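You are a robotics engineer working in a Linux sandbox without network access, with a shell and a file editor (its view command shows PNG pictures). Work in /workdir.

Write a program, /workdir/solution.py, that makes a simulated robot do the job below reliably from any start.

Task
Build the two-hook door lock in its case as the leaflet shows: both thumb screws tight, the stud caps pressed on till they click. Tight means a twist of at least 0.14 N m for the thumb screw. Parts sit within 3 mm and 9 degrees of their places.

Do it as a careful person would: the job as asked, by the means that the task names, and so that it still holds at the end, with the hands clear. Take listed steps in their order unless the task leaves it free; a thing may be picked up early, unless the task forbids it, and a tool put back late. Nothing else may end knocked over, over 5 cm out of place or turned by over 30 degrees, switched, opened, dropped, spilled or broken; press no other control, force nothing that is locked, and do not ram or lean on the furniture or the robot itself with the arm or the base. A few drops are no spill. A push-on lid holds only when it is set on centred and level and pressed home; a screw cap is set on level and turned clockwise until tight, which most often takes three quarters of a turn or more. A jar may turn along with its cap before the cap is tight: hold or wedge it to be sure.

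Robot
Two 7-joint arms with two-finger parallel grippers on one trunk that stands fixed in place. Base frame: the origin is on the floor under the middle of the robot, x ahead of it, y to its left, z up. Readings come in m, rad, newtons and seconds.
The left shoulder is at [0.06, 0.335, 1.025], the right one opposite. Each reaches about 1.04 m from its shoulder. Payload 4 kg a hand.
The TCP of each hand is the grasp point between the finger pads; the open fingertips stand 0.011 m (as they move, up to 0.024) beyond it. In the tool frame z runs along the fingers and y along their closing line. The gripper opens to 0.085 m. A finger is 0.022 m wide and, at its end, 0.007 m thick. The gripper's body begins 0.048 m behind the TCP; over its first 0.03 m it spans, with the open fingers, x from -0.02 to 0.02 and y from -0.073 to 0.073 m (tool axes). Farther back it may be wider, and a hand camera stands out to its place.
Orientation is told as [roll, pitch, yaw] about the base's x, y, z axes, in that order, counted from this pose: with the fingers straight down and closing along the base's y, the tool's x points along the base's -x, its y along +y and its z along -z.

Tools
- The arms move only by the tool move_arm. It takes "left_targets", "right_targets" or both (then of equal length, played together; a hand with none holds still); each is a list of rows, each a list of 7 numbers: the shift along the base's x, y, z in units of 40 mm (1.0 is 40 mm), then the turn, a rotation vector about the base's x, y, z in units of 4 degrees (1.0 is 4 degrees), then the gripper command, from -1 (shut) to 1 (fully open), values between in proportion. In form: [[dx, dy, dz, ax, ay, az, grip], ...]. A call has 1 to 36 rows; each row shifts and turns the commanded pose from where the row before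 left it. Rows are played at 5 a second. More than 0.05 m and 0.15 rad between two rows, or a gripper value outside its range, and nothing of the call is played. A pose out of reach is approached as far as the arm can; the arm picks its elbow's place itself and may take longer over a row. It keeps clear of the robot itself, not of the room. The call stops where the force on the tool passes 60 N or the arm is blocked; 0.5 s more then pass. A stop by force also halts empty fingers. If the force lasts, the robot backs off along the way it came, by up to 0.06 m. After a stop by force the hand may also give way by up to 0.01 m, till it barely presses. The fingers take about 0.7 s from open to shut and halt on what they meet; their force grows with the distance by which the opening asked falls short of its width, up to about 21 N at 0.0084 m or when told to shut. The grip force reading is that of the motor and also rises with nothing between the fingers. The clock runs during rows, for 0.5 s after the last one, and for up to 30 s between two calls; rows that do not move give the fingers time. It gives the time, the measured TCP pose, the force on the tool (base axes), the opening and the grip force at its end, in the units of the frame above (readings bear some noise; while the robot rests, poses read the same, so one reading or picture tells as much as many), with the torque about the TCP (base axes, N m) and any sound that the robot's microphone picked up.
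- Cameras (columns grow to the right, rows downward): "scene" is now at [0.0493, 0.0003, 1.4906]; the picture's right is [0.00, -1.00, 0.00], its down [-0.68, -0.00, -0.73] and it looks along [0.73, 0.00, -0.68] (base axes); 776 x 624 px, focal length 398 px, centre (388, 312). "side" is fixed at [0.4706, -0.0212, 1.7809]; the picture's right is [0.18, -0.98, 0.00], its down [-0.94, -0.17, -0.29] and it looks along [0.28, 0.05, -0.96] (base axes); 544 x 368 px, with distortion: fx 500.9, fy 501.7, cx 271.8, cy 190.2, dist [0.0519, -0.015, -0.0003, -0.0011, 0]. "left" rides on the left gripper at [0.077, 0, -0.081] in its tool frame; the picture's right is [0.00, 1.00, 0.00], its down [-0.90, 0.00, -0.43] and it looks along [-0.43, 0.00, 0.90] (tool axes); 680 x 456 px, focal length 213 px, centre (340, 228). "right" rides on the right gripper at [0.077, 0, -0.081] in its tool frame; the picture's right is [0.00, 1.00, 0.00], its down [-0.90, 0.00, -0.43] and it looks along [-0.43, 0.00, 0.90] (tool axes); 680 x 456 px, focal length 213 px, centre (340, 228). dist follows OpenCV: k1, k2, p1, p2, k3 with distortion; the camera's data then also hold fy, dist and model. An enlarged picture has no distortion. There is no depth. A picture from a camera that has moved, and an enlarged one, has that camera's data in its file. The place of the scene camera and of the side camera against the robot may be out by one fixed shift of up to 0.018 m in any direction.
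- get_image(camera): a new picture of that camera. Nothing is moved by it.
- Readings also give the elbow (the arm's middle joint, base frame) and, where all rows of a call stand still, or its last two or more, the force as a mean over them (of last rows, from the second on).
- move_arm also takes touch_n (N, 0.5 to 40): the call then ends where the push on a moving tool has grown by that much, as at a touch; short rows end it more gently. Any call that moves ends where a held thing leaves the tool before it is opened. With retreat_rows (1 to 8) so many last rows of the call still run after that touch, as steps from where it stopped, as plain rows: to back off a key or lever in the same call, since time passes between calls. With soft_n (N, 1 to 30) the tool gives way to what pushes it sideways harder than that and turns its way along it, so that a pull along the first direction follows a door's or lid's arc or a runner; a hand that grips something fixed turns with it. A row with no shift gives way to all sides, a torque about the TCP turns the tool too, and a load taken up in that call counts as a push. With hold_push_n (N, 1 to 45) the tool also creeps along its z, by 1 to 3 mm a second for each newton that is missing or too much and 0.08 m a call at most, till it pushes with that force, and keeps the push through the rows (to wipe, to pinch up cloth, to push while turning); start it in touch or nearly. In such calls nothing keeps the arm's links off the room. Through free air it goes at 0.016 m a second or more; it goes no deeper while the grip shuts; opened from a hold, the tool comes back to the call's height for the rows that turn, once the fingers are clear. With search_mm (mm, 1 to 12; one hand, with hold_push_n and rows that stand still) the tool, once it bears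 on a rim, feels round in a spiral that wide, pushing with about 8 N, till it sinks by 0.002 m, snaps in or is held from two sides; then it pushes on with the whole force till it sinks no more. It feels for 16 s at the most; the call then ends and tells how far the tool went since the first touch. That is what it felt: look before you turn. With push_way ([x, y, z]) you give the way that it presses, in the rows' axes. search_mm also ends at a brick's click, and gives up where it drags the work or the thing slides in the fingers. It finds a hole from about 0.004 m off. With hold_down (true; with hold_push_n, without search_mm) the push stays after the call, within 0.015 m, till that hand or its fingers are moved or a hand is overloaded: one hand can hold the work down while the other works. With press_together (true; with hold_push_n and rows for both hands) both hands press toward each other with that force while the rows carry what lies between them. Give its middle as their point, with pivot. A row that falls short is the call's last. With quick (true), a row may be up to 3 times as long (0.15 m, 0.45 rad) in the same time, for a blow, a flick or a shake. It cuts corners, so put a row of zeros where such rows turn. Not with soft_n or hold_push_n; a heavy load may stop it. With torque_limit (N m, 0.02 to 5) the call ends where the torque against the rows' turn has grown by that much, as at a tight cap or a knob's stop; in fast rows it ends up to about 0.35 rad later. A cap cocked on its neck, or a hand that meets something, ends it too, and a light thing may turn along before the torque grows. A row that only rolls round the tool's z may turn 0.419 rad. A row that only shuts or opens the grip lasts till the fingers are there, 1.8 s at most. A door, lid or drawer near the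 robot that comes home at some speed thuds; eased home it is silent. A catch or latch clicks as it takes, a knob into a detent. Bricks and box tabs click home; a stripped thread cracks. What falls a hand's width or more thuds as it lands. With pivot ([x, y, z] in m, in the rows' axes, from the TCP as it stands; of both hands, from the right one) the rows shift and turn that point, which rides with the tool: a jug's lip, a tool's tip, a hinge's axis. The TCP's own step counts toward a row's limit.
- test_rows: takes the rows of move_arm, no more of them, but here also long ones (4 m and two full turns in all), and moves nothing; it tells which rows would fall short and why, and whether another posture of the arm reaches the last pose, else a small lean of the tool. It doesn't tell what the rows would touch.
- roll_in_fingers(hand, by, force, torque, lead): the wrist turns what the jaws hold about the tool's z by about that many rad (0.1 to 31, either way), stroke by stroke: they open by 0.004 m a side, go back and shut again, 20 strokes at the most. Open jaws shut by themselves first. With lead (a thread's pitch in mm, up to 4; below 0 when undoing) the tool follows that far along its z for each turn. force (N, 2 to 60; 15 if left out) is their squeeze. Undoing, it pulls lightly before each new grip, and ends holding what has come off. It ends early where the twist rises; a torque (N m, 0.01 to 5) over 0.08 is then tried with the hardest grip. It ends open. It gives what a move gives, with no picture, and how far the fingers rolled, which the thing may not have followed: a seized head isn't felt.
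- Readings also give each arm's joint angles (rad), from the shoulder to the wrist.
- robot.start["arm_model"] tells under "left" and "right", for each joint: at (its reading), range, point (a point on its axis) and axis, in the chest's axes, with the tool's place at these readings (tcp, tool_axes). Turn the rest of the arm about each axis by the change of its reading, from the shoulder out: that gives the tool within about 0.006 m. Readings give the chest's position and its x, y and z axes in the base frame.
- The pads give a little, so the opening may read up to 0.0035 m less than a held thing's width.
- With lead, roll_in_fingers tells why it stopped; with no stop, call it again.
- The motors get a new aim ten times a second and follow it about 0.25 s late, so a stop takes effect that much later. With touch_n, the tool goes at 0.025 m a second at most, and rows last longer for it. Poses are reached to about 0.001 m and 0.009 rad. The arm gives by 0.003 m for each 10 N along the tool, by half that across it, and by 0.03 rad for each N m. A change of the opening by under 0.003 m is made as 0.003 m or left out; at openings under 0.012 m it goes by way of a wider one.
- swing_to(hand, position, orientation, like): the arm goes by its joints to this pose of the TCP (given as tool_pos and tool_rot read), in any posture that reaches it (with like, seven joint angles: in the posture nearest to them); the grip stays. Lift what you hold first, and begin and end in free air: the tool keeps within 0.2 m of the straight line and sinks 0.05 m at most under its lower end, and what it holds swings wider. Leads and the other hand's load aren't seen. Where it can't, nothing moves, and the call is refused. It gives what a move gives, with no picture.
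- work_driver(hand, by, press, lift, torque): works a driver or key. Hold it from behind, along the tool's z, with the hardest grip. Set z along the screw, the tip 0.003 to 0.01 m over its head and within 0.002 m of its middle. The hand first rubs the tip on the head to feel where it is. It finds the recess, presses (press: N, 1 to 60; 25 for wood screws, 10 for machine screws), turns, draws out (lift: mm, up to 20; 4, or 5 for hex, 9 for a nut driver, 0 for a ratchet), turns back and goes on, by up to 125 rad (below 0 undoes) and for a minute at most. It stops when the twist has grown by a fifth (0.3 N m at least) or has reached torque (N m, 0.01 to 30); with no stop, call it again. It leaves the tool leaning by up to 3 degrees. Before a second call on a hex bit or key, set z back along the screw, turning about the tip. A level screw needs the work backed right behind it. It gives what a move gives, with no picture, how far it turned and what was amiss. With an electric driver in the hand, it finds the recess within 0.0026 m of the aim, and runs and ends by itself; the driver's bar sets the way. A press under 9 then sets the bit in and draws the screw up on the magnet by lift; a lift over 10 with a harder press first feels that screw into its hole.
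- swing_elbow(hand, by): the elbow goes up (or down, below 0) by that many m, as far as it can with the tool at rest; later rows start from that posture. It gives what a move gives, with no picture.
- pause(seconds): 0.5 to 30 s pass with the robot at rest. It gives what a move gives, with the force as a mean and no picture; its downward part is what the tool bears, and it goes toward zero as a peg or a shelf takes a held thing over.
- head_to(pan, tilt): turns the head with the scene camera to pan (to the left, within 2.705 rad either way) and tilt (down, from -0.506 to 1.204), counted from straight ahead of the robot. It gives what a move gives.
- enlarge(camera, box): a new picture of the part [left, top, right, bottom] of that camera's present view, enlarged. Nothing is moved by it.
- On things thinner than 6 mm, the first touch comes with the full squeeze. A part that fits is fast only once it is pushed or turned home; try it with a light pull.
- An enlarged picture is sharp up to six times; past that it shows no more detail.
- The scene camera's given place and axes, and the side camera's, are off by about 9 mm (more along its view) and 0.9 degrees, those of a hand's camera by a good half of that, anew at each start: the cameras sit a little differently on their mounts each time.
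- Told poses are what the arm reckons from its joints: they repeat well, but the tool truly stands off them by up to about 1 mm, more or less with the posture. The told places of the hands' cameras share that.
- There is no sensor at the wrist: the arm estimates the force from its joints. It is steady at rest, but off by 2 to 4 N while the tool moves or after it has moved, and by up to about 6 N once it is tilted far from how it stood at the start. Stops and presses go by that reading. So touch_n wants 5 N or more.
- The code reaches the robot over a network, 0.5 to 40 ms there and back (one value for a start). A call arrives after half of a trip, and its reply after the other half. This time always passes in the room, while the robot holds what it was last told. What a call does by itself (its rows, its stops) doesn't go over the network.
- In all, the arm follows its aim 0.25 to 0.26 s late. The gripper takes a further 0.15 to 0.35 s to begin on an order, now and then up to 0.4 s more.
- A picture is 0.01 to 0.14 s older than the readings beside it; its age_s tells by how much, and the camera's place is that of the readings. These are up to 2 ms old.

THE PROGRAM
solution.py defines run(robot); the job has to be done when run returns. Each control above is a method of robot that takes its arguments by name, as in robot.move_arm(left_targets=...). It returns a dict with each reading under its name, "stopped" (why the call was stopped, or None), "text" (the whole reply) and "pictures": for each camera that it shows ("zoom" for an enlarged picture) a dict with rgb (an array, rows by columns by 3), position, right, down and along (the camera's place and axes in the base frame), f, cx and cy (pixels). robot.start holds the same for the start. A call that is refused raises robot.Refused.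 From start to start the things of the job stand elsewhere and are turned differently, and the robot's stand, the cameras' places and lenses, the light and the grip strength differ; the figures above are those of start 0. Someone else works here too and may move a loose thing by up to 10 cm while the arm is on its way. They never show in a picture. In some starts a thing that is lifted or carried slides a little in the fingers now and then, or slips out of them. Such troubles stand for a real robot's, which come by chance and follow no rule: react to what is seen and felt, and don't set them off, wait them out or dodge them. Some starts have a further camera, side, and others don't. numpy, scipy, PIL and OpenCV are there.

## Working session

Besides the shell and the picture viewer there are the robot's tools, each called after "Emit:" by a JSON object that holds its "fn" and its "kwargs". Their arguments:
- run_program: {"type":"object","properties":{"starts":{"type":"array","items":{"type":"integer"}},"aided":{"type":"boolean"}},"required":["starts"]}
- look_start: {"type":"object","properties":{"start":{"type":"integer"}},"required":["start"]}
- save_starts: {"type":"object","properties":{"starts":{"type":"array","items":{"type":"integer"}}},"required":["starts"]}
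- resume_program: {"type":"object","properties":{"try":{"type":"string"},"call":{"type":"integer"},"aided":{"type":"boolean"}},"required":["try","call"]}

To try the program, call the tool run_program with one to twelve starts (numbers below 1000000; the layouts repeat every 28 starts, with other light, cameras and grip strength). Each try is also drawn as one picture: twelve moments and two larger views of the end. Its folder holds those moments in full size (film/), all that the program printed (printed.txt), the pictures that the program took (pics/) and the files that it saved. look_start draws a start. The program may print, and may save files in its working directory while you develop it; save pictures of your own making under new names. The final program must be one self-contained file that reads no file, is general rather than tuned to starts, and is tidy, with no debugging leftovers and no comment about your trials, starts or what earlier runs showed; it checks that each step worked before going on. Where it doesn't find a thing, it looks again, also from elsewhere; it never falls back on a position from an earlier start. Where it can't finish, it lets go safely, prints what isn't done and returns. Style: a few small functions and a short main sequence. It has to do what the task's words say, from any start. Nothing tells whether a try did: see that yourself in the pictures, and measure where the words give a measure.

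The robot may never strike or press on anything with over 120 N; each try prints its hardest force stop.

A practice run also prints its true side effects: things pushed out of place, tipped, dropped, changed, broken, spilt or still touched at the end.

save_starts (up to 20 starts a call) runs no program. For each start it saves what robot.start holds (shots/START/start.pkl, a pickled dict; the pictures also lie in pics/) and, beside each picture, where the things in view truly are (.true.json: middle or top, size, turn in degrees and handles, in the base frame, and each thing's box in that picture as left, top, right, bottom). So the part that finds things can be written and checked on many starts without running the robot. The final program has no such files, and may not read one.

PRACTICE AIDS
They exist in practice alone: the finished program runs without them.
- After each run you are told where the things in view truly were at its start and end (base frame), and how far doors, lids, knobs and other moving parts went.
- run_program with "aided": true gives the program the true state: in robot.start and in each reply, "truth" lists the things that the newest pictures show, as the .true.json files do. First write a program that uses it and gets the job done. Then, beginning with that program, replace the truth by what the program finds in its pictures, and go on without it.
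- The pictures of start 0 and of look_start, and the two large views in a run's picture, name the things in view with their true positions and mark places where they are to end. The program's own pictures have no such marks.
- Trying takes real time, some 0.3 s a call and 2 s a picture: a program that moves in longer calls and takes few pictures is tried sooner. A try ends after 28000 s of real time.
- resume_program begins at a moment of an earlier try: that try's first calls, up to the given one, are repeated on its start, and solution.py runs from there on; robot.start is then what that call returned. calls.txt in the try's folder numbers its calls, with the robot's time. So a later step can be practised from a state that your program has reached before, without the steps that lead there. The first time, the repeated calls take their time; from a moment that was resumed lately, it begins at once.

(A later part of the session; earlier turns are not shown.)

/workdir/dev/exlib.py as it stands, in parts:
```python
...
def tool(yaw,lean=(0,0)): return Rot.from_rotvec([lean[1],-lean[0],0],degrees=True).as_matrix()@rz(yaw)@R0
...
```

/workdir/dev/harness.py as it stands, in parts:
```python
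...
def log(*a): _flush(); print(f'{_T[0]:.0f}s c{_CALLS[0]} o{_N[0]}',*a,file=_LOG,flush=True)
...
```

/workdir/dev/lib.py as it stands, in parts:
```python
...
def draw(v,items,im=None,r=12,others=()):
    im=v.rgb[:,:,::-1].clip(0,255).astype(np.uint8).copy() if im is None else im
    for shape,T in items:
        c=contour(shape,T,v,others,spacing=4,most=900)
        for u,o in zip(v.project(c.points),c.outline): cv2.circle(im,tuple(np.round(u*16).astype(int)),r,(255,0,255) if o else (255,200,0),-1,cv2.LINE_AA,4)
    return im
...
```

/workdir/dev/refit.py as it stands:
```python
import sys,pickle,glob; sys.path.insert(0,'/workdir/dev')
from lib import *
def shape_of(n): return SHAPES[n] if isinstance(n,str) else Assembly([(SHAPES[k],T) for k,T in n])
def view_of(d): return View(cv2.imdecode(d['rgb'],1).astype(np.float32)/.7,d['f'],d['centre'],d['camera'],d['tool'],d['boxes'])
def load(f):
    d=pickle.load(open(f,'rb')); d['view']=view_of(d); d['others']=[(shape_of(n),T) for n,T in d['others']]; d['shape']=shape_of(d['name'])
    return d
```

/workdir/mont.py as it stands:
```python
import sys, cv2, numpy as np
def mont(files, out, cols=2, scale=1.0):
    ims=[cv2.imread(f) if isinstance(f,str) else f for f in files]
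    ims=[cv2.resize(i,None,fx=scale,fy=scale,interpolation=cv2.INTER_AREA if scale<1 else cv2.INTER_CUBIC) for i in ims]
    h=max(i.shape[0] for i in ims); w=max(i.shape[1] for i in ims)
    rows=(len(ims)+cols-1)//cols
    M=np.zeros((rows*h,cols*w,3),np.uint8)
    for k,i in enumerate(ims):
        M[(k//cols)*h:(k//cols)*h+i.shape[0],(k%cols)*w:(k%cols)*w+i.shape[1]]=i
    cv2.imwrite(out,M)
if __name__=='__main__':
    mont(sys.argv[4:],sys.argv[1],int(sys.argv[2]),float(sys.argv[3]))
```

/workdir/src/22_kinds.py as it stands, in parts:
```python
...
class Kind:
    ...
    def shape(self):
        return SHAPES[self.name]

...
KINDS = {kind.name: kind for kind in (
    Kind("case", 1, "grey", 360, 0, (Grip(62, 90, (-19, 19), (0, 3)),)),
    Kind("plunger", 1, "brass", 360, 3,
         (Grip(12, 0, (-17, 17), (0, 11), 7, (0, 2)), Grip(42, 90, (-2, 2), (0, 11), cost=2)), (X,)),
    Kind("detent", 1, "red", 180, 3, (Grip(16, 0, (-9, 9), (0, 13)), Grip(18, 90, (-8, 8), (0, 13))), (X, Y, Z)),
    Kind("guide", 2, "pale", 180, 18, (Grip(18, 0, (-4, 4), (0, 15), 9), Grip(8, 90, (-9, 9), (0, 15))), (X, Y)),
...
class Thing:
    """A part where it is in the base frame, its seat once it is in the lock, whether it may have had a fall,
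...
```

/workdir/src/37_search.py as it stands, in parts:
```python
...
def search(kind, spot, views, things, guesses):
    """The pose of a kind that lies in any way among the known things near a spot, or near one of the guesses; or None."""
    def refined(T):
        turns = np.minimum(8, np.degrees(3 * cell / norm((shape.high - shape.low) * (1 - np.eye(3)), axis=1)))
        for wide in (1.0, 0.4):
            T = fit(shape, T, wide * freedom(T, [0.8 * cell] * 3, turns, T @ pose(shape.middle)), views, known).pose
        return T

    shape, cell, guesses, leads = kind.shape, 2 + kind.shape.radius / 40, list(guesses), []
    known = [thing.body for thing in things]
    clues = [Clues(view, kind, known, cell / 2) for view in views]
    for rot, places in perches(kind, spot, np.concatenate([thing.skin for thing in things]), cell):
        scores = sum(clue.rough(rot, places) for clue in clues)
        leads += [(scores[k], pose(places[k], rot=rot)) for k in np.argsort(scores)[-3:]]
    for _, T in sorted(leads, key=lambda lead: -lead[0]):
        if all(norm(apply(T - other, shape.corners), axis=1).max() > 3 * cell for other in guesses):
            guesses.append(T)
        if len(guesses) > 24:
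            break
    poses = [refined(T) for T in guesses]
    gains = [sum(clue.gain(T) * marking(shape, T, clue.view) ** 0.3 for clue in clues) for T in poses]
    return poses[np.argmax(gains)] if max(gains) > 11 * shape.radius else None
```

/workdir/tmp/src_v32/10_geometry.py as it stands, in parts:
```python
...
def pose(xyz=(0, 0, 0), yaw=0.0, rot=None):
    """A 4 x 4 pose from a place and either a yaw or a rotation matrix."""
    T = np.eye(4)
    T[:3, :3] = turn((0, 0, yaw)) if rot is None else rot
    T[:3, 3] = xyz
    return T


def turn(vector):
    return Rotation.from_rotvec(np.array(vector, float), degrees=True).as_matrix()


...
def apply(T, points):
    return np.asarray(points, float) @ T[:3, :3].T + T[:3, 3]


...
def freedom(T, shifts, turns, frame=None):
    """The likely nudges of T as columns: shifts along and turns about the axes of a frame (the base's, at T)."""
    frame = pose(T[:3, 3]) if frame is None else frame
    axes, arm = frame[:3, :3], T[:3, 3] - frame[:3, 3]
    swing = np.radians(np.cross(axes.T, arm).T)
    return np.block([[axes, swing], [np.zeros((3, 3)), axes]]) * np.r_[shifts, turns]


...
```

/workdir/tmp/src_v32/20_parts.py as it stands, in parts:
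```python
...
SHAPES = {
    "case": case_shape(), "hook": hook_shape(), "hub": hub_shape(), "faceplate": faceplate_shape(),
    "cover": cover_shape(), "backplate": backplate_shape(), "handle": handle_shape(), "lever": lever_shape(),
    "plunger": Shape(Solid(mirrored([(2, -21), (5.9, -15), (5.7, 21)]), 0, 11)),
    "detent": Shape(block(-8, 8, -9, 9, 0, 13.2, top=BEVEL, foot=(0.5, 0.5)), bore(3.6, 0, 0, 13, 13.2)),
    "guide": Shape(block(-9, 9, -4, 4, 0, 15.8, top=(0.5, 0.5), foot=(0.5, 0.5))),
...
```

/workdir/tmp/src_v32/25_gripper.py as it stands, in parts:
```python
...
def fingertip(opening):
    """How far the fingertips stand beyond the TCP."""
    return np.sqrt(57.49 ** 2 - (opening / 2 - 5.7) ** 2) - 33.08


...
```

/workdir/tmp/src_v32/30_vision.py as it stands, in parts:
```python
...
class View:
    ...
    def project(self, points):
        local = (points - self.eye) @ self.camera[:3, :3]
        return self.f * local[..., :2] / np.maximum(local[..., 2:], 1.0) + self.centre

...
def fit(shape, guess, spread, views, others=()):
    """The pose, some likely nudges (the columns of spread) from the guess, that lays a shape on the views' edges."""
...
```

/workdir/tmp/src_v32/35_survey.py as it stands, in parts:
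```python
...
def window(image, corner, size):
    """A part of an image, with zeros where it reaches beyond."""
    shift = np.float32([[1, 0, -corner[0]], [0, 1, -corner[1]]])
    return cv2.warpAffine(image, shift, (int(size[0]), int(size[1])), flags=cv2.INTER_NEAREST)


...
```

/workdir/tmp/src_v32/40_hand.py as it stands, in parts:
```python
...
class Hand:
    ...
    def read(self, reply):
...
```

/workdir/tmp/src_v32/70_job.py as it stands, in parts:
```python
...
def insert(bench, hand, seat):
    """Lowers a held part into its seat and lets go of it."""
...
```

View /workdir/runs/025_start23/film.png

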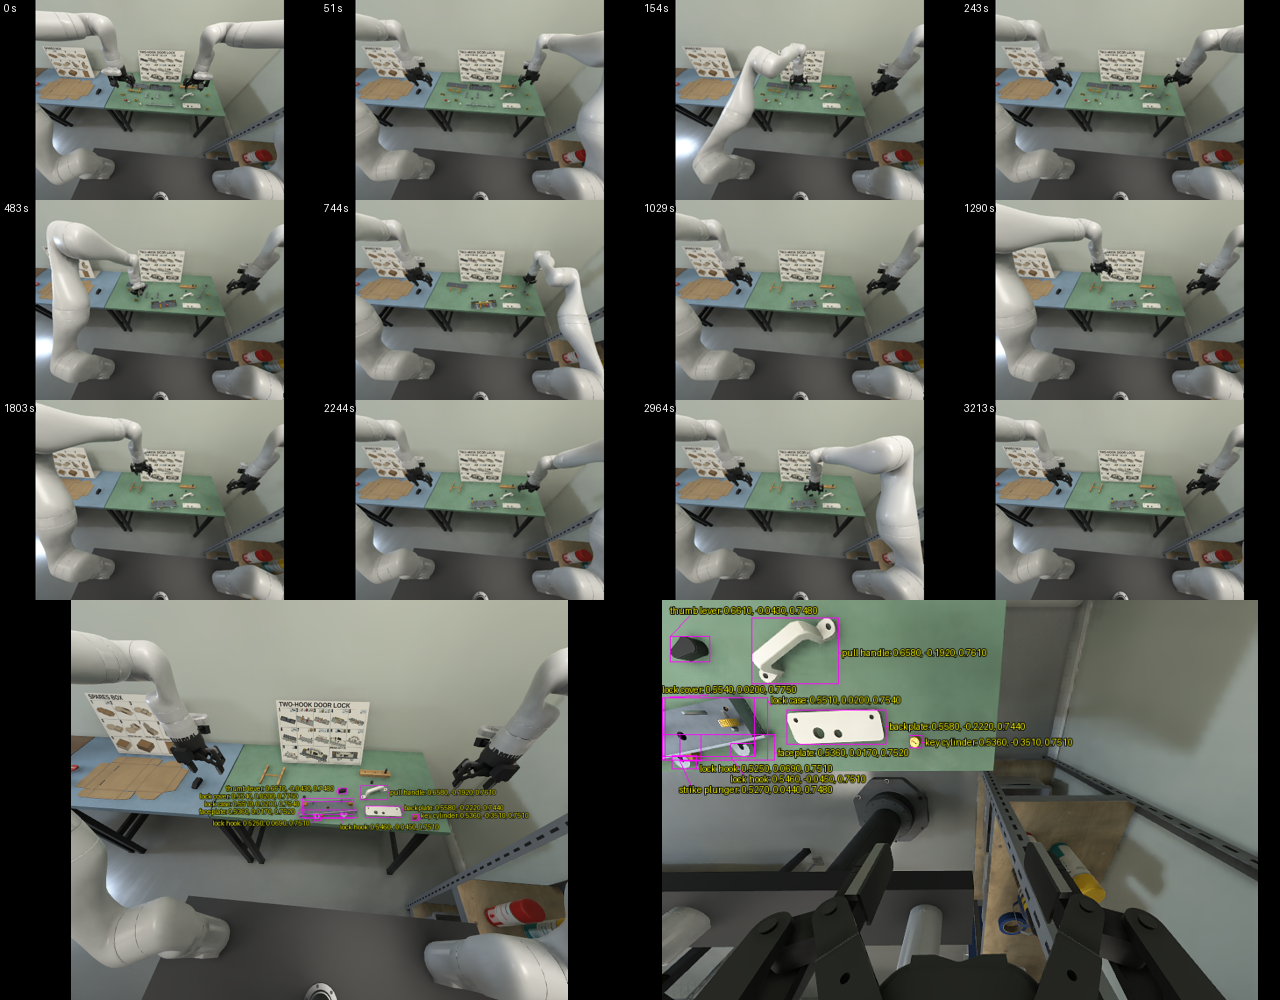

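```bash
cd /workdir && grep -vE "tuck|fit (likeness|refined|search_near)" runs/025_start23/log.txt | awk '($1+0>690 && $1+0<1120)' | grep -nE "PICK|TROUBLE|SURVEY|SEARCH|fit locate |shut|reach|VERIFY|STEP|text" | cut -c1-210 | tail -48; tail -1 runs/025_start23/log.txt;  tail -1 runs/025_start25/log.txt; tail -1 runs/025_start22/log.txt
```

```text
1:703s c439 o46 SURVEY wanted ['faceplate'] found [('faceplate', '[ 811.2 -417.3  740. ] [  0.    0.  148.5]')]
2:721s c446 o47    fit locate faceplate 0.87 [-0.7  0.2 -0.   0.   0.  -0. ] | 0.88 [-0.7  0.2 -0.   0.   0.  -0. ]
3:721s c446 o47 PICK faceplate [ 810.5 -417.1  740. ] [  0.    0.  148.5]
4:741s c452 o48    fit locate faceplate 0.90 [ 0.5 -0.3  0.   0.   0.   0. ] | 0.90 [ 0.5 -0.3  0.   0.   0.   0. ]
5:748s c455 o48    reach True level 0.0->0.1 gap 4.6 off [ 0.4  0.3 -0.5 -0.1  0.   0.2]
6:750s c456 o48    shut 3.5
14:773s c470 o52   VERIFY faceplate 0.90 [ 0.3  0.3  0.  -0.   0.   0. ] level [0.3 0.3 0. ]
15:773s c470 o52 STEP 13 fit_part cover
16:773s c470 o52 PICK cover [763.9 307.2 750.6] [ -0.5   0.8 -95. ]
17:792s c479 o53    fit locate cover 0.89 [-0.7 -0.4 -0.  -0.3 -0.6  0. ]
18:811s c484 o53    reach True level 0.0->0.5 gap 10.4 off [-0.7 -0.5 -0.7  0.3  0.1  0.3]
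19:813s c485 o53    shut 58.1
27:834s c500 o57   VERIFY cover 0.86 [ 0.2 -0.4 -0.5  0.3  0.  -0. ] level [ 0.3 -0.4 -0. ]
28:834s c500 o57 STEP 14 fit_part screw
29:834s c500 o57 PICK screw [ 688.8 -381.7  740. ] [ 0.  0. 15.]
30:863s c511 o58    fit locate screw 0.75 [-1.6  1.   0.   0.   0.   0.8]
31:870s c515 o58    reach True level -0.3->0.1 gap 9.1 off [ 0.7  0.7 -0.6 -0.  -0.1 -0.2]
32:872s c516 o58    shut 19.6
40:899s c533 o62   VERIFY screw 0.73 [ 0.3 -0.   0.1 -0.1  0.3  0. ] level [ 0.5 -0.   0.1]
41:899s c533 o62 STEP 15 fit_part screw
42:899s c533 o62 PICK screw [ 797.7 -289.4  740. ] [ 0.   0.  15.2]
43:906s c537 o63    fit locate screw 0.50 [-4.8  3.3  0.   0.   0.  -1.2]
44:911s c539 o63    reach True level -0.4->-0.4 gap 17.4 off [-0.2 -0.1 -0.6 -0.  -0.1 -0.2]
45:913s c540 o63    shut 20.0
61:961s c577 o71   VERIFY screw 0.13 [-0.4  1.4 -0.7 -0.5 -0.2 -0.2] level [-0.4  1.9 -0. ]
62:967s c581 o71    reach True level -0.2->-0.2 gap 33.6 off [ 0.2  0.4  0.6 -0.1 -0.2  0.2]
63:968s c582 o71    shut 0.0
64:968s c582 o71 TROUBLE the fingers did not close on the screw
65:970s c583 o71   text: move_arm stopped in row 3 (right hand): the held thing left the tool; the commanded pose is now the measured one
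66:988s c606 o71 SURVEY wanted ['screw'] found []
67:996s c621 o72 SEARCH screw [585. -72.] found False 68s
68:1054s c651 o72 SURVEY wanted ['screw'] found []
69:1072s c672 o73 SEARCH screw [539.  89.] found False 65s
70:1114s c693 o73 SURVEY wanted ['screw'] found []
3213s c2087 o128 END real 6764 cpu 2183
2394s c1465 o124 END real 4620 cpu 490
1497s c641 o103 END real 2987 cpu 44
```

```bash
cd /workdir && awk '($1+0>=906 && $1+0<970)' runs/025_start23/log.txt | cut -c1-230; cd runs/025_start23; python ../../mont.py ../../tmp/m.png 3 0.75 o063.jpg o064.jpg o065.jpg o067.jpg o069.jpg o071.jpg
```

```text
906s c537 o63    fit locate screw 0.50 [-4.8  3.3  0.   0.   0.  -1.2]
911s c539 o63    reach True level -0.4->-0.4 gap 17.4 off [-0.2 -0.1 -0.6 -0.  -0.1 -0.2]
913s c540 o63    shut 20.0
914s c541 o63   picked right 19.8 open 20.0 cost 7.6 stance [ 792. -291.  819. -106.   10.    0.] goal [585.2 -71.3 756.2] [  0.    0.  -49.7]
925s c546 o64    fit locate_in_hand screw 0.35 [-0.8  0.1 -0.  -0.1  0.  -0.2] | 0.53 [ 2.4 -0.1 -3.5  0.2  3.6  0.4] | 0.53 [ 2.9 -0.1 -3.7  0.2  4.6  1.7]
925s c547 o65    fit locate_lock lock 0.55 [-0.4 -0.2  0.1  0.1 -0.1 -0.3]
933s c552 o65    touch screw [ 0.3  0.5  6.2  0.3 -0.1 -0.1] level -0.4
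934s c553 o65    pressed False [ 0.1  0.9  6.1  0.7 -0.1 -0.1] [-5.8, -2.2, 12.2]
938s c557 o66    fit locate_in_hand screw 0.52 [-0.   0.  -0.1  0.1 -0.   0.3] | 0.54 [ 0.2 -0.  -0.5  0.2 -0.3  0.3] | 0.54 [ 2.  -0.1 -0.9  0.3  4.7  1.3]
938s c558 o67    fit locate_lock lock 0.52 [ 0.  -0.  -0.1  0.  -0.   0. ]
942s c560 o67    touch screw [-0.1  0.1  6.4  0.1  0.   0.2] level -0.3
943s c561 o67    pressed False [-0.1  0.2  6.3  0.2  0.   0.2] [-5.5, -4.2, 12.7]
947s c565 o68    fit locate_in_hand screw 0.51 [ 0.  -0.  -0.1  0.1 -0.   0.2] | 0.53 [ 0.4 -0.1 -0.7  0.2 -0.4  0.3] | 0.53 [ 0.5 -0.1 -0.8  0.1 -0.3  0.7]
947s c566 o69    fit locate_lock lock 0.53 [ 0.1  0.   0.  -0.1 -0.  -0. ]
954s c571 o69    touch screw [ 0.2 -0.3  6.   0.   0.3  0. ] level -0.4
956s c572 o69    pressed True [-0.1  0.2  5.9  0.3  0.3  0. ] [-6.6, -2.7, 11.2]
961s c576 o70    fit locate_lock lock 0.56 [-0.   0.1  0.   0.1  0.   0.1]
961s c577 o71    fit inspect screw 0.13 [ 1.7  1.  -0.7 -0.3  0.4 -0.1] | 0.14 [2.2 1.2 0.  0.  0.  0. ]
961s c577 o71   VERIFY screw 0.13 [-0.4  1.4 -0.7 -0.5 -0.2 -0.2] level [-0.4  1.9 -0. ]
967s c581 o71    reach True level -0.2->-0.2 gap 33.6 off [ 0.2  0.4  0.6 -0.1 -0.2  0.2]
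968s c582 o71    shut 0.0
968s c582 o71 TROUBLE the fingers did not close on the screw
```

View /workdir/tmp/m.png

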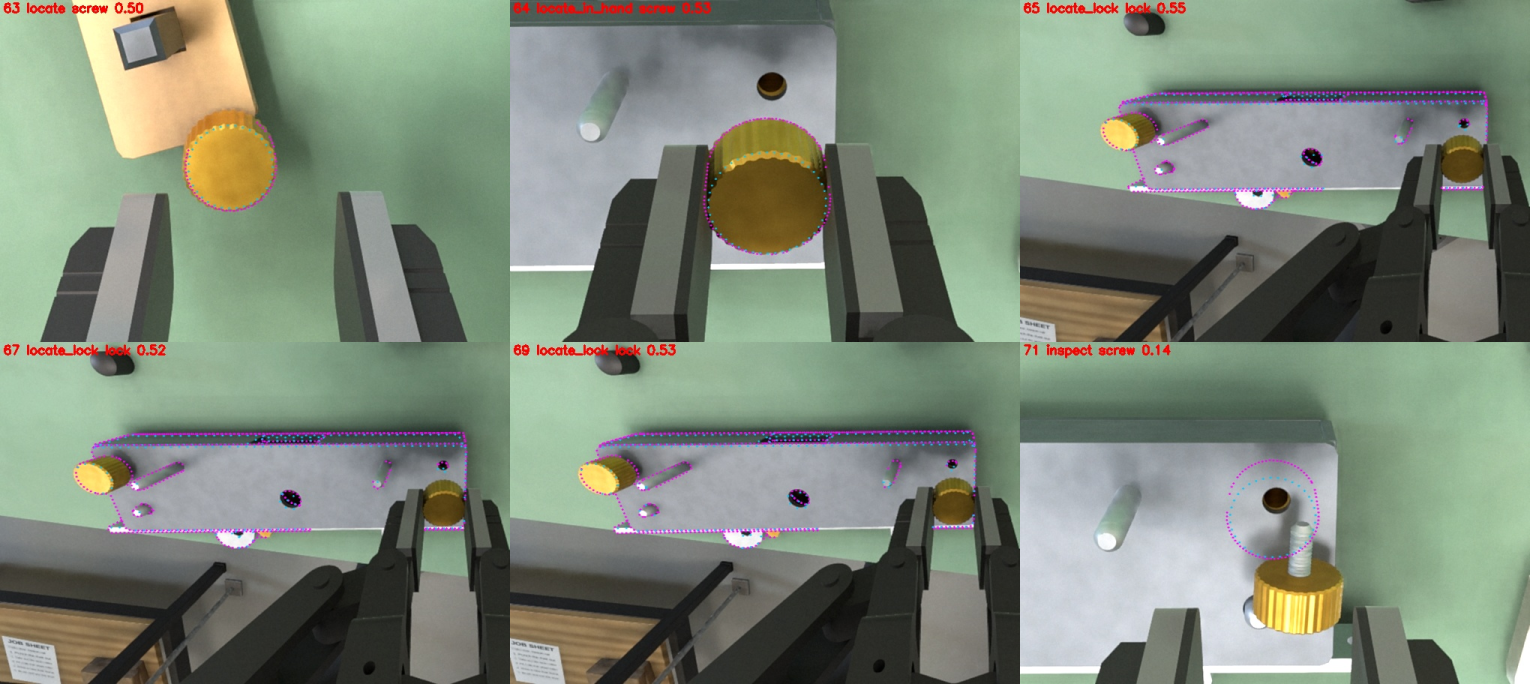

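```bash
cd /workdir && cat > dev/t_se2.py <<'EOF'
import sys; sys.path.insert(0,'/workdir/dev')
from refit import *
import lib
src=open('/workdir/src/37_search.py').read().replace("    return poses[np.argmax(gains)] if","    DBG.update(locals())\n    return poses[np.argmax(gains)] if")
lib.DBG={}; exec(src,lib.__dict__)
for f in sys.argv[1:]:
    d=pickle.load(open(f,'rb')); views=[view_of(v) for v in d['views']]
    things=[Thing(**dict(t,kind=KINDS[t['kind']])) for t in d['state']['things']]; kind=KINDS[d['kind']]; t0=time.time()
    lib.search(kind,d['spot'],views,things,d['guesses']); D=lib.DBG; o=np.argsort(D['gains'])[::-1]
    print(f,f'{time.time()-t0:.0f}s radius {kind.shape.radius:.1f}')
    for k in o[:4]: T=D['poses'][k]; print('  ',k,round(D['gains'][k]/kind.shape.radius,1),apply(T,kind.shape.middle).round(1),T[2,:3].round(2))
    T=D['poses'][o[0]]; ims=[]
    for v in views:
        u=v.project(apply(T,kind.shape.middle)).astype(int); im=draw(v,[(kind.shape,T)],r=8); ims.append(cv2.resize(lib.window(im,u-90,(180,180)),None,fx=2.5,fy=2.5))
    cv2.imwrite('/workdir/tmp/m.png',np.hstack(ims))
EOF
python dev/t_se2.py runs/025_start23/q072.pkl; grep -vE "tuck|fit (likeness|refined|search_near)" runs/025_start25/log.txt | grep -A22 "fit_part backplate" | cut -c1-200; grep -n "screw" src/20_parts.py
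```

```text
runs/025_start23/q072.pkl 55s radius 17.8
   2 5.9 [572.4 -77.2 773.8] [-0.73  0.69 -0.02]
   1 5.1 [572.4 -77.3 773.6] [-0.87 -0.5  -0.02]
   23 5.1 [572.4 -77.3 773.7] [-0.72 -0.7  -0.02]
   13 4.6 [572.4 -77.2 773.9] [-0.69 -0.72 -0.02]
1230s c483 o72 STEP 17 fit_part backplate
1230s c483 o72 PICK spindle [ 785.1 -354.8  744. ] [ 0.   0.  89.9]
1243s c488 o73    fit locate spindle 0.67 [-0.3  0.7  0.   0.   0.  -0.2]
1247s c491 o73    reach True level -0.3->-0.3 gap 23.2 off [ 0.2 -0.6  0.3  0.2 -0.1 -0.1]
1248s c492 o73    shut 7.9
1250s c493 o73   picked right 8 open 7.9 cost 4.4 stance [ 782. -355.  826. -180.   10.   -0.] goal [ 730. -410.  740.] [0. 0. 0.]
1250s c493 o73   SETDOWN spindle [ 730. -410.  740.] [0. 0. 0.]
1259s c497 o74    fit locate_in_hand spindle 0.34 [ 0.2  0.1  0.1  0.5 -0.4  0.3] | 0.33 [-0.   0.  -0.  -0.2 -0.9  0. ] | 0.26 [-0.  -0.  -0.   0.1 -0.9  0.9]
1267s c501 o74 TROUBLE no hand can take the backplate
1304s c534 o74 SURVEY wanted ['spindle'] found [('spindle', '[ 476.8 -548.1  744. ] [-69.5  69.1  69.5]')]
1318s c539 o75    fit locate spindle 0.41 [-1.9 -0.7 -0.   0.   0.  -0.4] | 0.41 [-1.9 -2.1  0.   0.   0.  -0.4]
1330s c556 o76 SEARCH spindle [ 475. -527.] found False 10s
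1345s c571 o77 SEARCH spindle [ 730. -410.] found False 13s
1372s c593 o77 SURVEY wanted ['spindle'] found [('spindle', '[ 730.2 -411.1  740. ] [ 0.   0.  13.1]')]
1377s c596 o78    fit locate spindle 0.46 [ -0.3   0.5   0.    0.    0.  -12.8] | 0.46 [ -0.3   0.5   0.    0.    0.  -12.8]
1384s c612 o79 SEARCH spindle [ 730. -411.] found False 13s
1404s c627 o80 SEARCH spindle [654. -43.] found False 16s
1436s c650 o80 SURVEY wanted ['spindle'] found [('spindle', '[ 730.1 -410.9  740. ] [ 0.   0.  17.8]')]
1442s c653 o81    fit locate spindle 0.48 [ -0.2   0.    0.    0.    0.  -17.3] | 0.48 [ -0.2   0.   -0.    0.    0.  -18. ]
1449s c669 o82 SEARCH spindle [ 730. -411.] found False 16s
1481s c689 o83 SEARCH spindle [606.  86.] found False 16s
1481s c689 o83 TROUBLE no hand can take the backplate
1515s c714 o83 SURVEY wanted ['spindle'] found [('spindle', '[ 476.2 -507.1  744. ] [ 68.8  69.6 -68.8]')]
95:    "screw": Shape(Solid(circle(9.9), 11.5, 22, top=(0.7, 0.7), foot=(0.7, 0.7)), Solid(circle(3), 0, 11.5, foot=(2, 1))),
```

View /workdir/tmp/m.png

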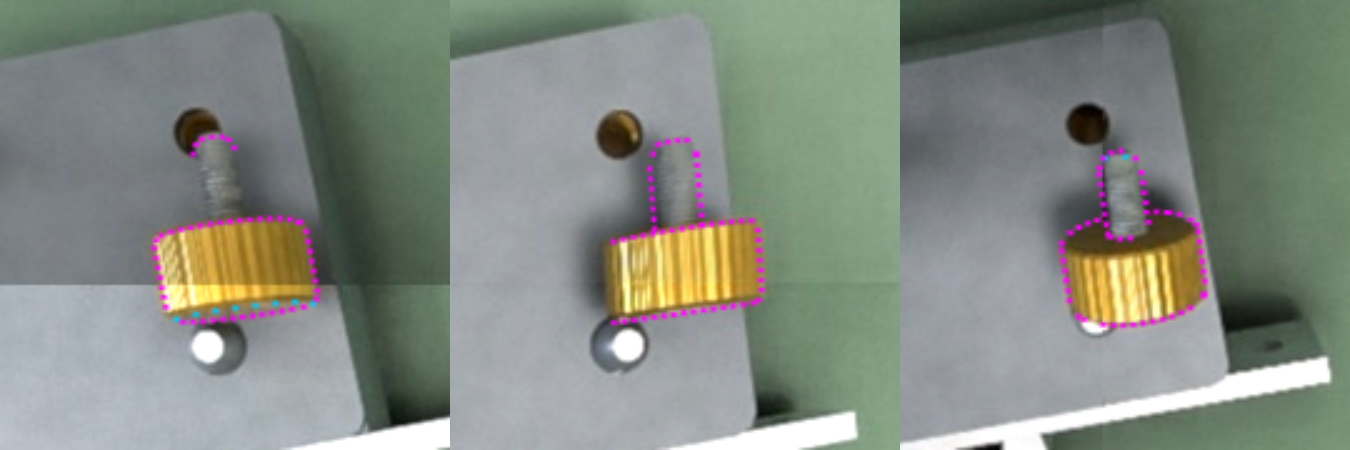

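View /workdir/runs/025_start25/film.png

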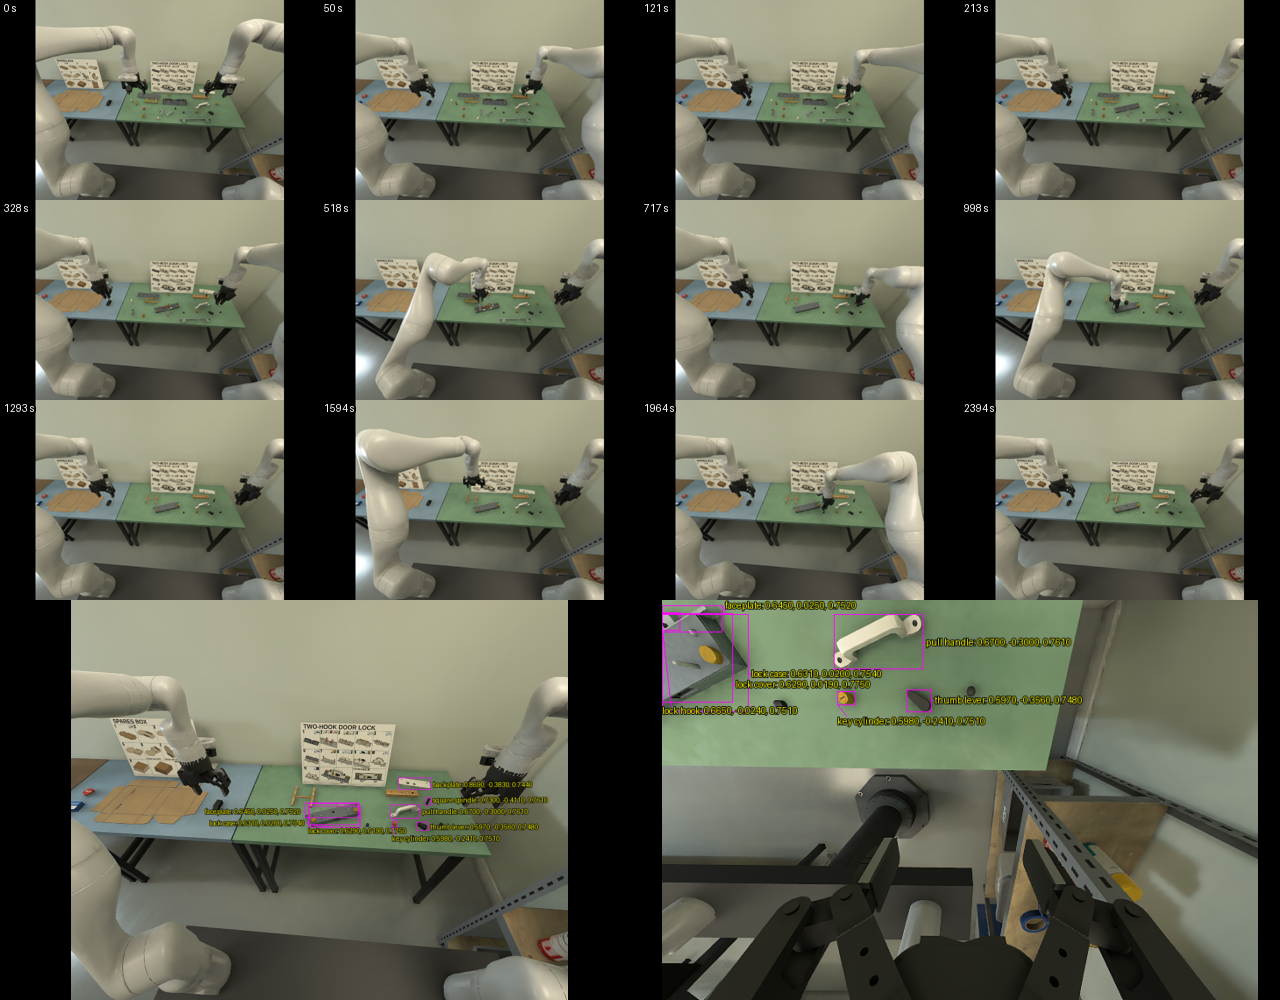

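```bash
cd /workdir
cat > tmp/dbg.py <<'EOF'
import sys; sys.path.insert(0,'/workdir/dev')
from refit import *
ims=[]
for f in ('f064','f066','f059'):
    d=load(f'runs/025_start23/{f}.pkl'); v=d['view']; sh=d['shape']; G=d['found']; pinch=v.tool@pose((0,0,fingertip(19.8)-5))
    print(f,d['who'],'held',(inv(v.tool)@G)[:3,3].round(1),'axis in tool',(inv(v.tool)@G)[:3,2].round(2))
    out=[]
    for a in range(-30,31,6):
        c=apply(G,(0,0,17)); g=pose(c,rot=turn(a*v.tool[:3,1]))@pose(-c)@G
        r=fit(sh,g,freedom(g,(2,.3,2),(.5,2,2),pinch),[v]); H=inv(v.tool)@r.pose
        out.append((r.support,r.pose)); print('  ',a,f'{r.support:.2f}',H[:3,3].round(1),round(np.degrees(np.arcsin(H[0,2])),1))
    T=max(out,key=lambda o:o[0])[1]; u=v.project(apply(T,sh.middle)).astype(int); ims.append(cv2.resize(window(draw(v,[(sh,T)],r=10),u-130,(260,260)),None,fx=1.8,fy=1.8))
cv2.imwrite('tmp/m.png',np.hstack(ims))
EOF
python tmp/dbg.py; grep -n '"stand"' src/20_parts.py; grep -n "STAND_HOLES" src/20_parts.py; grep -n "def freedom" -A12 src/10_geometry.py src/30_vision.py
```

```text
f064 locate_in_hand held [ 0.2 -0.1 39.3] axis in tool [ 0.09  0.01 -1.  ]
   -30 0.43 [-4.1 -0.1 31.7] 35.5
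   -24 0.44 [-3.2 -0.  34.3] 27.8
   -18 0.42 [-3.6  0.1 37.5] 21.9
   -12 0.43 [-2.6 -0.1 38.6] 16.5
   -6 0.51 [-0.6 -0.1 39.4] 8.0
   0 0.54 [ 0.2 -0.1 39.2] 5.9
   6 0.58 [ 2.2 -0.2 38.6] 0.2
   12 0.54 [ 3.  -0.2 38.3] -1.7
   18 0.39 [ 7.5 -0.2 35. ] -9.3
   24 0.39 [ 2.3  0.5 37.8] -17.8
   30 0.34 [ 5.6 -0.1 34.6] -25.8
f066 locate_in_hand held [ 0.  -0.1 39. ] axis in tool [ 0.12  0.01 -0.99]
   -30 0.44 [-4.3 -0.2 31.2] 36.7
   -24 0.45 [-3.  -0.1 34. ] 27.9
   -18 0.44 [-2.7 -0.2 35.2] 24.5
   -12 0.42 [-2.2 -0.2 37.3] 18.2
   -6 0.49 [-0.8 -0.1 38.9] 9.9
   0 0.55 [ 0.1 -0.1 38.9] 6.8
   6 0.55 [ 2.  -0.2 38.6] 0.9
   12 0.51 [ 2.8 -0.1 38.2] -0.5
   18 0.37 [ 5.8  0.1 36.3] -6.8
   24 0.34 [ 7.4  0.3 37.9] -15.0
   30 0.37 [ 5.1 -0.2 37.4] -26.0
f059 locate_in_hand held [ 3.5 -0.  32. ] axis in tool [ 0.  0. -1.]
   -30 0.41 [-2.9 -0.1 28.9] 28.0
   -24 0.42 [-2.6 -0.1 30.9] 22.7
   -18 0.47 [-1.9 -0.  32.3] 17.2
   -12 0.54 [-0.3  0.  33.1] 10.2
   -6 0.60 [ 1. -0. 33.] 6.2
   0 0.66 [ 3.5 -0.  32. ] 0.3
   6 0.63 [ 3.9 -0.  31.7] -0.6
   12 0.32 [ 6.3  0.1 32.4] -9.8
   18 0.30 [ 8.3  0.  29.7] -14.4
   24 0.29 [ 7.1 -0.4 31.4] -22.0
   30 0.31 [ 8.2  0.1 29.8] -31.6
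101:    "stand": Shape(block(-75, 75, -16, 16, 0, 18.5, r=3, top=(0.5, 0.5)), *(bore(3.1, x, 0, 4, 18.5) for x in STAND_HOLES)),
5:STAND_HOLES = (-50, 0, 50)
101:    "stand": Shape(block(-75, 75, -16, 16, 0, 18.5, r=3, top=(0.5, 0.5)), *(bore(3.1, x, 0, 4, 18.5) for x in STAND_HOLES)),
src/10_geometry.py:33:def freedom(T, shifts, turns, frame=None):
src/10_geometry.py-34-    """The likely nudges of T as columns: shifts along and turns about the axes of a frame (the base's, at T)."""
src/10_geometry.py-35-    frame = pose(T[:3, 3]) if frame is None else frame
src/10_geometry.py-36-    axes, arm = frame[:3, :3], T[:3, 3] - frame[:3, 3]
src/10_geometry.py-37-    swing = np.radians(np.cross(axes.T, arm).T)
src/10_geometry.py-38-    return np.block([[axes, swing], [np.zeros((3, 3)), axes]]) * np.r_[shifts, turns]
src/10_geometry.py-39-
src/10_geometry.py-40-
src/10_geometry.py-41-def unit(v):
src/10_geometry.py-42-    return v / np.maximum(norm(v, axis=-1, keepdims=True), 1e-9)
src/10_geometry.py-43-
src/10_geometry.py-44-
src/10_geometry.py-45-def arccos(value):
```

View /workdir/tmp/m.png

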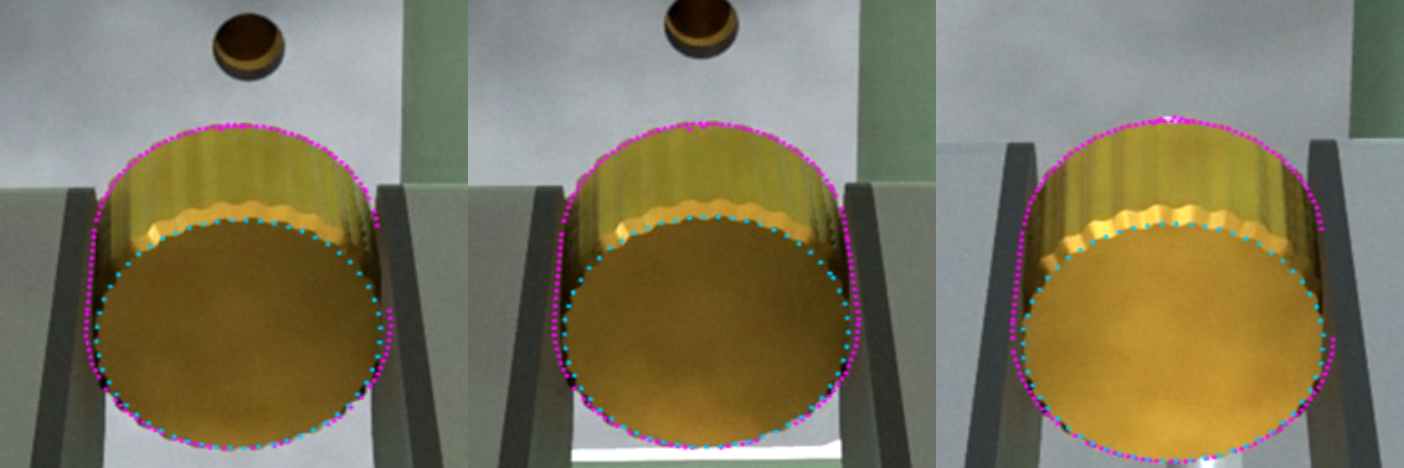

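```bash
cd /workdir && python - <<'EOF'
import glob,re,collections,numpy as np
D=collections.defaultdict(list)
for f in sorted(glob.glob('runs/02[0-5]_*/log.txt')):
    for l in open(f):
        m=re.search(r'touch (\w+) \[',l)
        if m: k=m.group(1)
        m=re.search(r'pressed (\w+) \[(.*?)\]',l)
        if m: D[k].append((float(m.group(2).split()[2]),m.group(1)[0],f[6:17].split('/')[0].replace('_start','s')))
for k,v in D.items():
    a=np.array([x[0] for x in v]); print(k,len(a),'med',np.median(a).round(1),[x for x in sorted(v) if x[0]>2.6])
EOF
python dev/t_se2.py runs/025_start25/q077.pkl runs/025_start25/q079.pkl
```

```text
plunger 12 med -0.2 []
detent 11 med 1.2 []
guide 20 med -0.5 []
hub 31 med 7.2 [(7.0, 'F', '24s1'), (7.1, 'F', '24s1'), (7.1, 'F', '24s1'), (7.2, 'F', '24s1'), (7.2, 'F', '24s1'), (7.4, 'F', '24s1'), (7.4, 'F', '24s1'), (7.4, 'F', '24s1'), (7.4, 'F', '24s1'), (7.6, 'F', '24s1'), (7.6, 'F', '24s1'), (7.7, 'F', '24s1'), (7.8, 'F', '24s1'), (7.8, 'F', '24s1'), (7.8, 'F', '24s1'), (7.9, 'F', '24s1'), (7.9, 'F', '24s1'), (8.0, 'F', '24s1'), (8.0, 'F', '24s1'), (8.1, 'F', '24s1')]
hook 19 med 0.2 []
bar 9 med 0.7 []
faceplate 10 med -0.2 []
cover 12 med 1.0 [(7.8, 'F', '22s17'), (8.9, 'F', '22s17')]
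screw 20 med 0.1 [(5.9, 'T', '25s23'), (6.1, 'F', '25s23'), (6.3, 'F', '25s23')]
backplate 8 med 0.2 []
spindle 12 med -0.1 [(7.0, 'F', '22s14'), (7.2, 'F', '22s14'), (8.2, 'F', '22s14'), (24.7, 'F', '23s21')]
lever 8 med 0.6 []
cylinder 8 med -0.4 []
handle 8 med 0.3 []
cap 16 med 0.9 []
runs/025_start25/q077.pkl 17s radius 22.2
   0 0.0 [634.9  22.5 764.5] [0. 0. 1.]
   17 -5.1 [ 783.1 -349.   760.4] [-1.    0.02  0.06]
   20 -5.3 [ 783.6 -337.3  760.7] [-0.99 -0.12  0.12]
   24 -5.6 [ 678.3 -326.4  790.3] [-0.94 -0.35 -0.01]
runs/025_start25/q079.pkl 15s radius 22.2
   1 0.0 [634.3  24.7 764.5] [0. 0. 1.]
   0 -1.6 [ 730.4 -410.6  762. ] [ 0. -0.  1.]
   13 -5.3 [ 783.6 -337.5  760.9] [-0.99 -0.05  0.14]
   10 -5.5 [ 678.2 -326.6  791.5] [-0.96 -0.3  -0.01]
```

View /workdir/tmp/m.png

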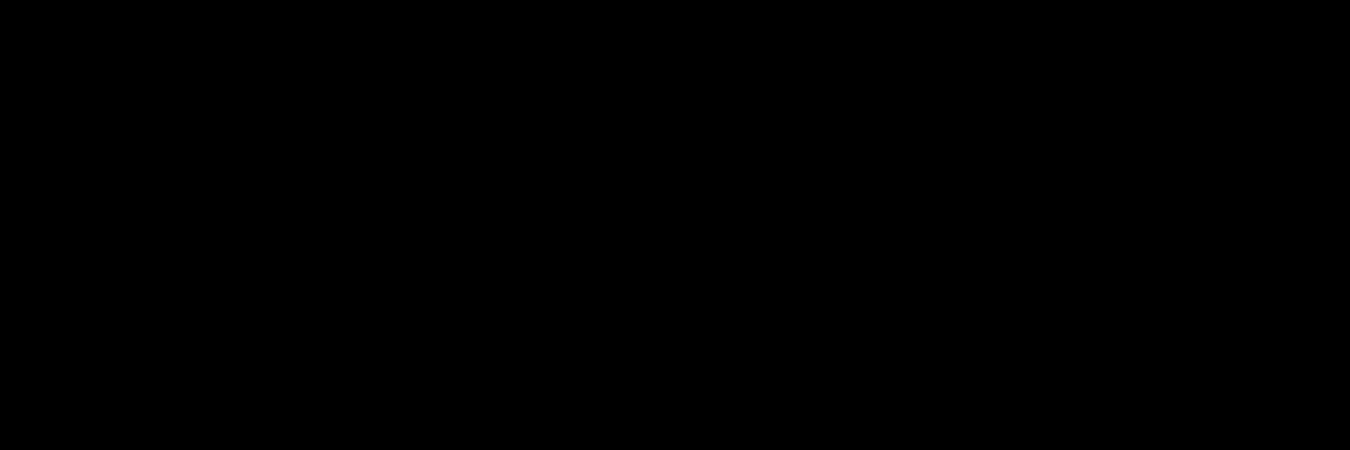

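```bash
cd /workdir && cat > tmp/dbg.py <<'EOF'
import sys; sys.path.insert(0,'/workdir/dev')
from refit import *
d=pickle.load(open('runs/025_start25/q079.pkl','rb')); views=[view_of(v) for v in d['views']]; sh=SHAPES['spindle']; T=pose((730.4,-410.6,740))
e=load('runs/025_start25/f078.pkl'); ims=[]
for v,T,h in [(v,T,70) for v in views]+[(e['view'],e['found'],150)]:
    u=v.project(apply(T,sh.middle)).astype(int); ims.append(np.vstack([cv2.resize(window(draw(v,it,r=6),u-h,(2*h,2*h)),(350,350)) for it in ([],[(sh,T)])]))
cv2.imwrite('tmp/m.png',np.hstack(ims))
EOF
python tmp/dbg.py
```

```text
(no output)
```

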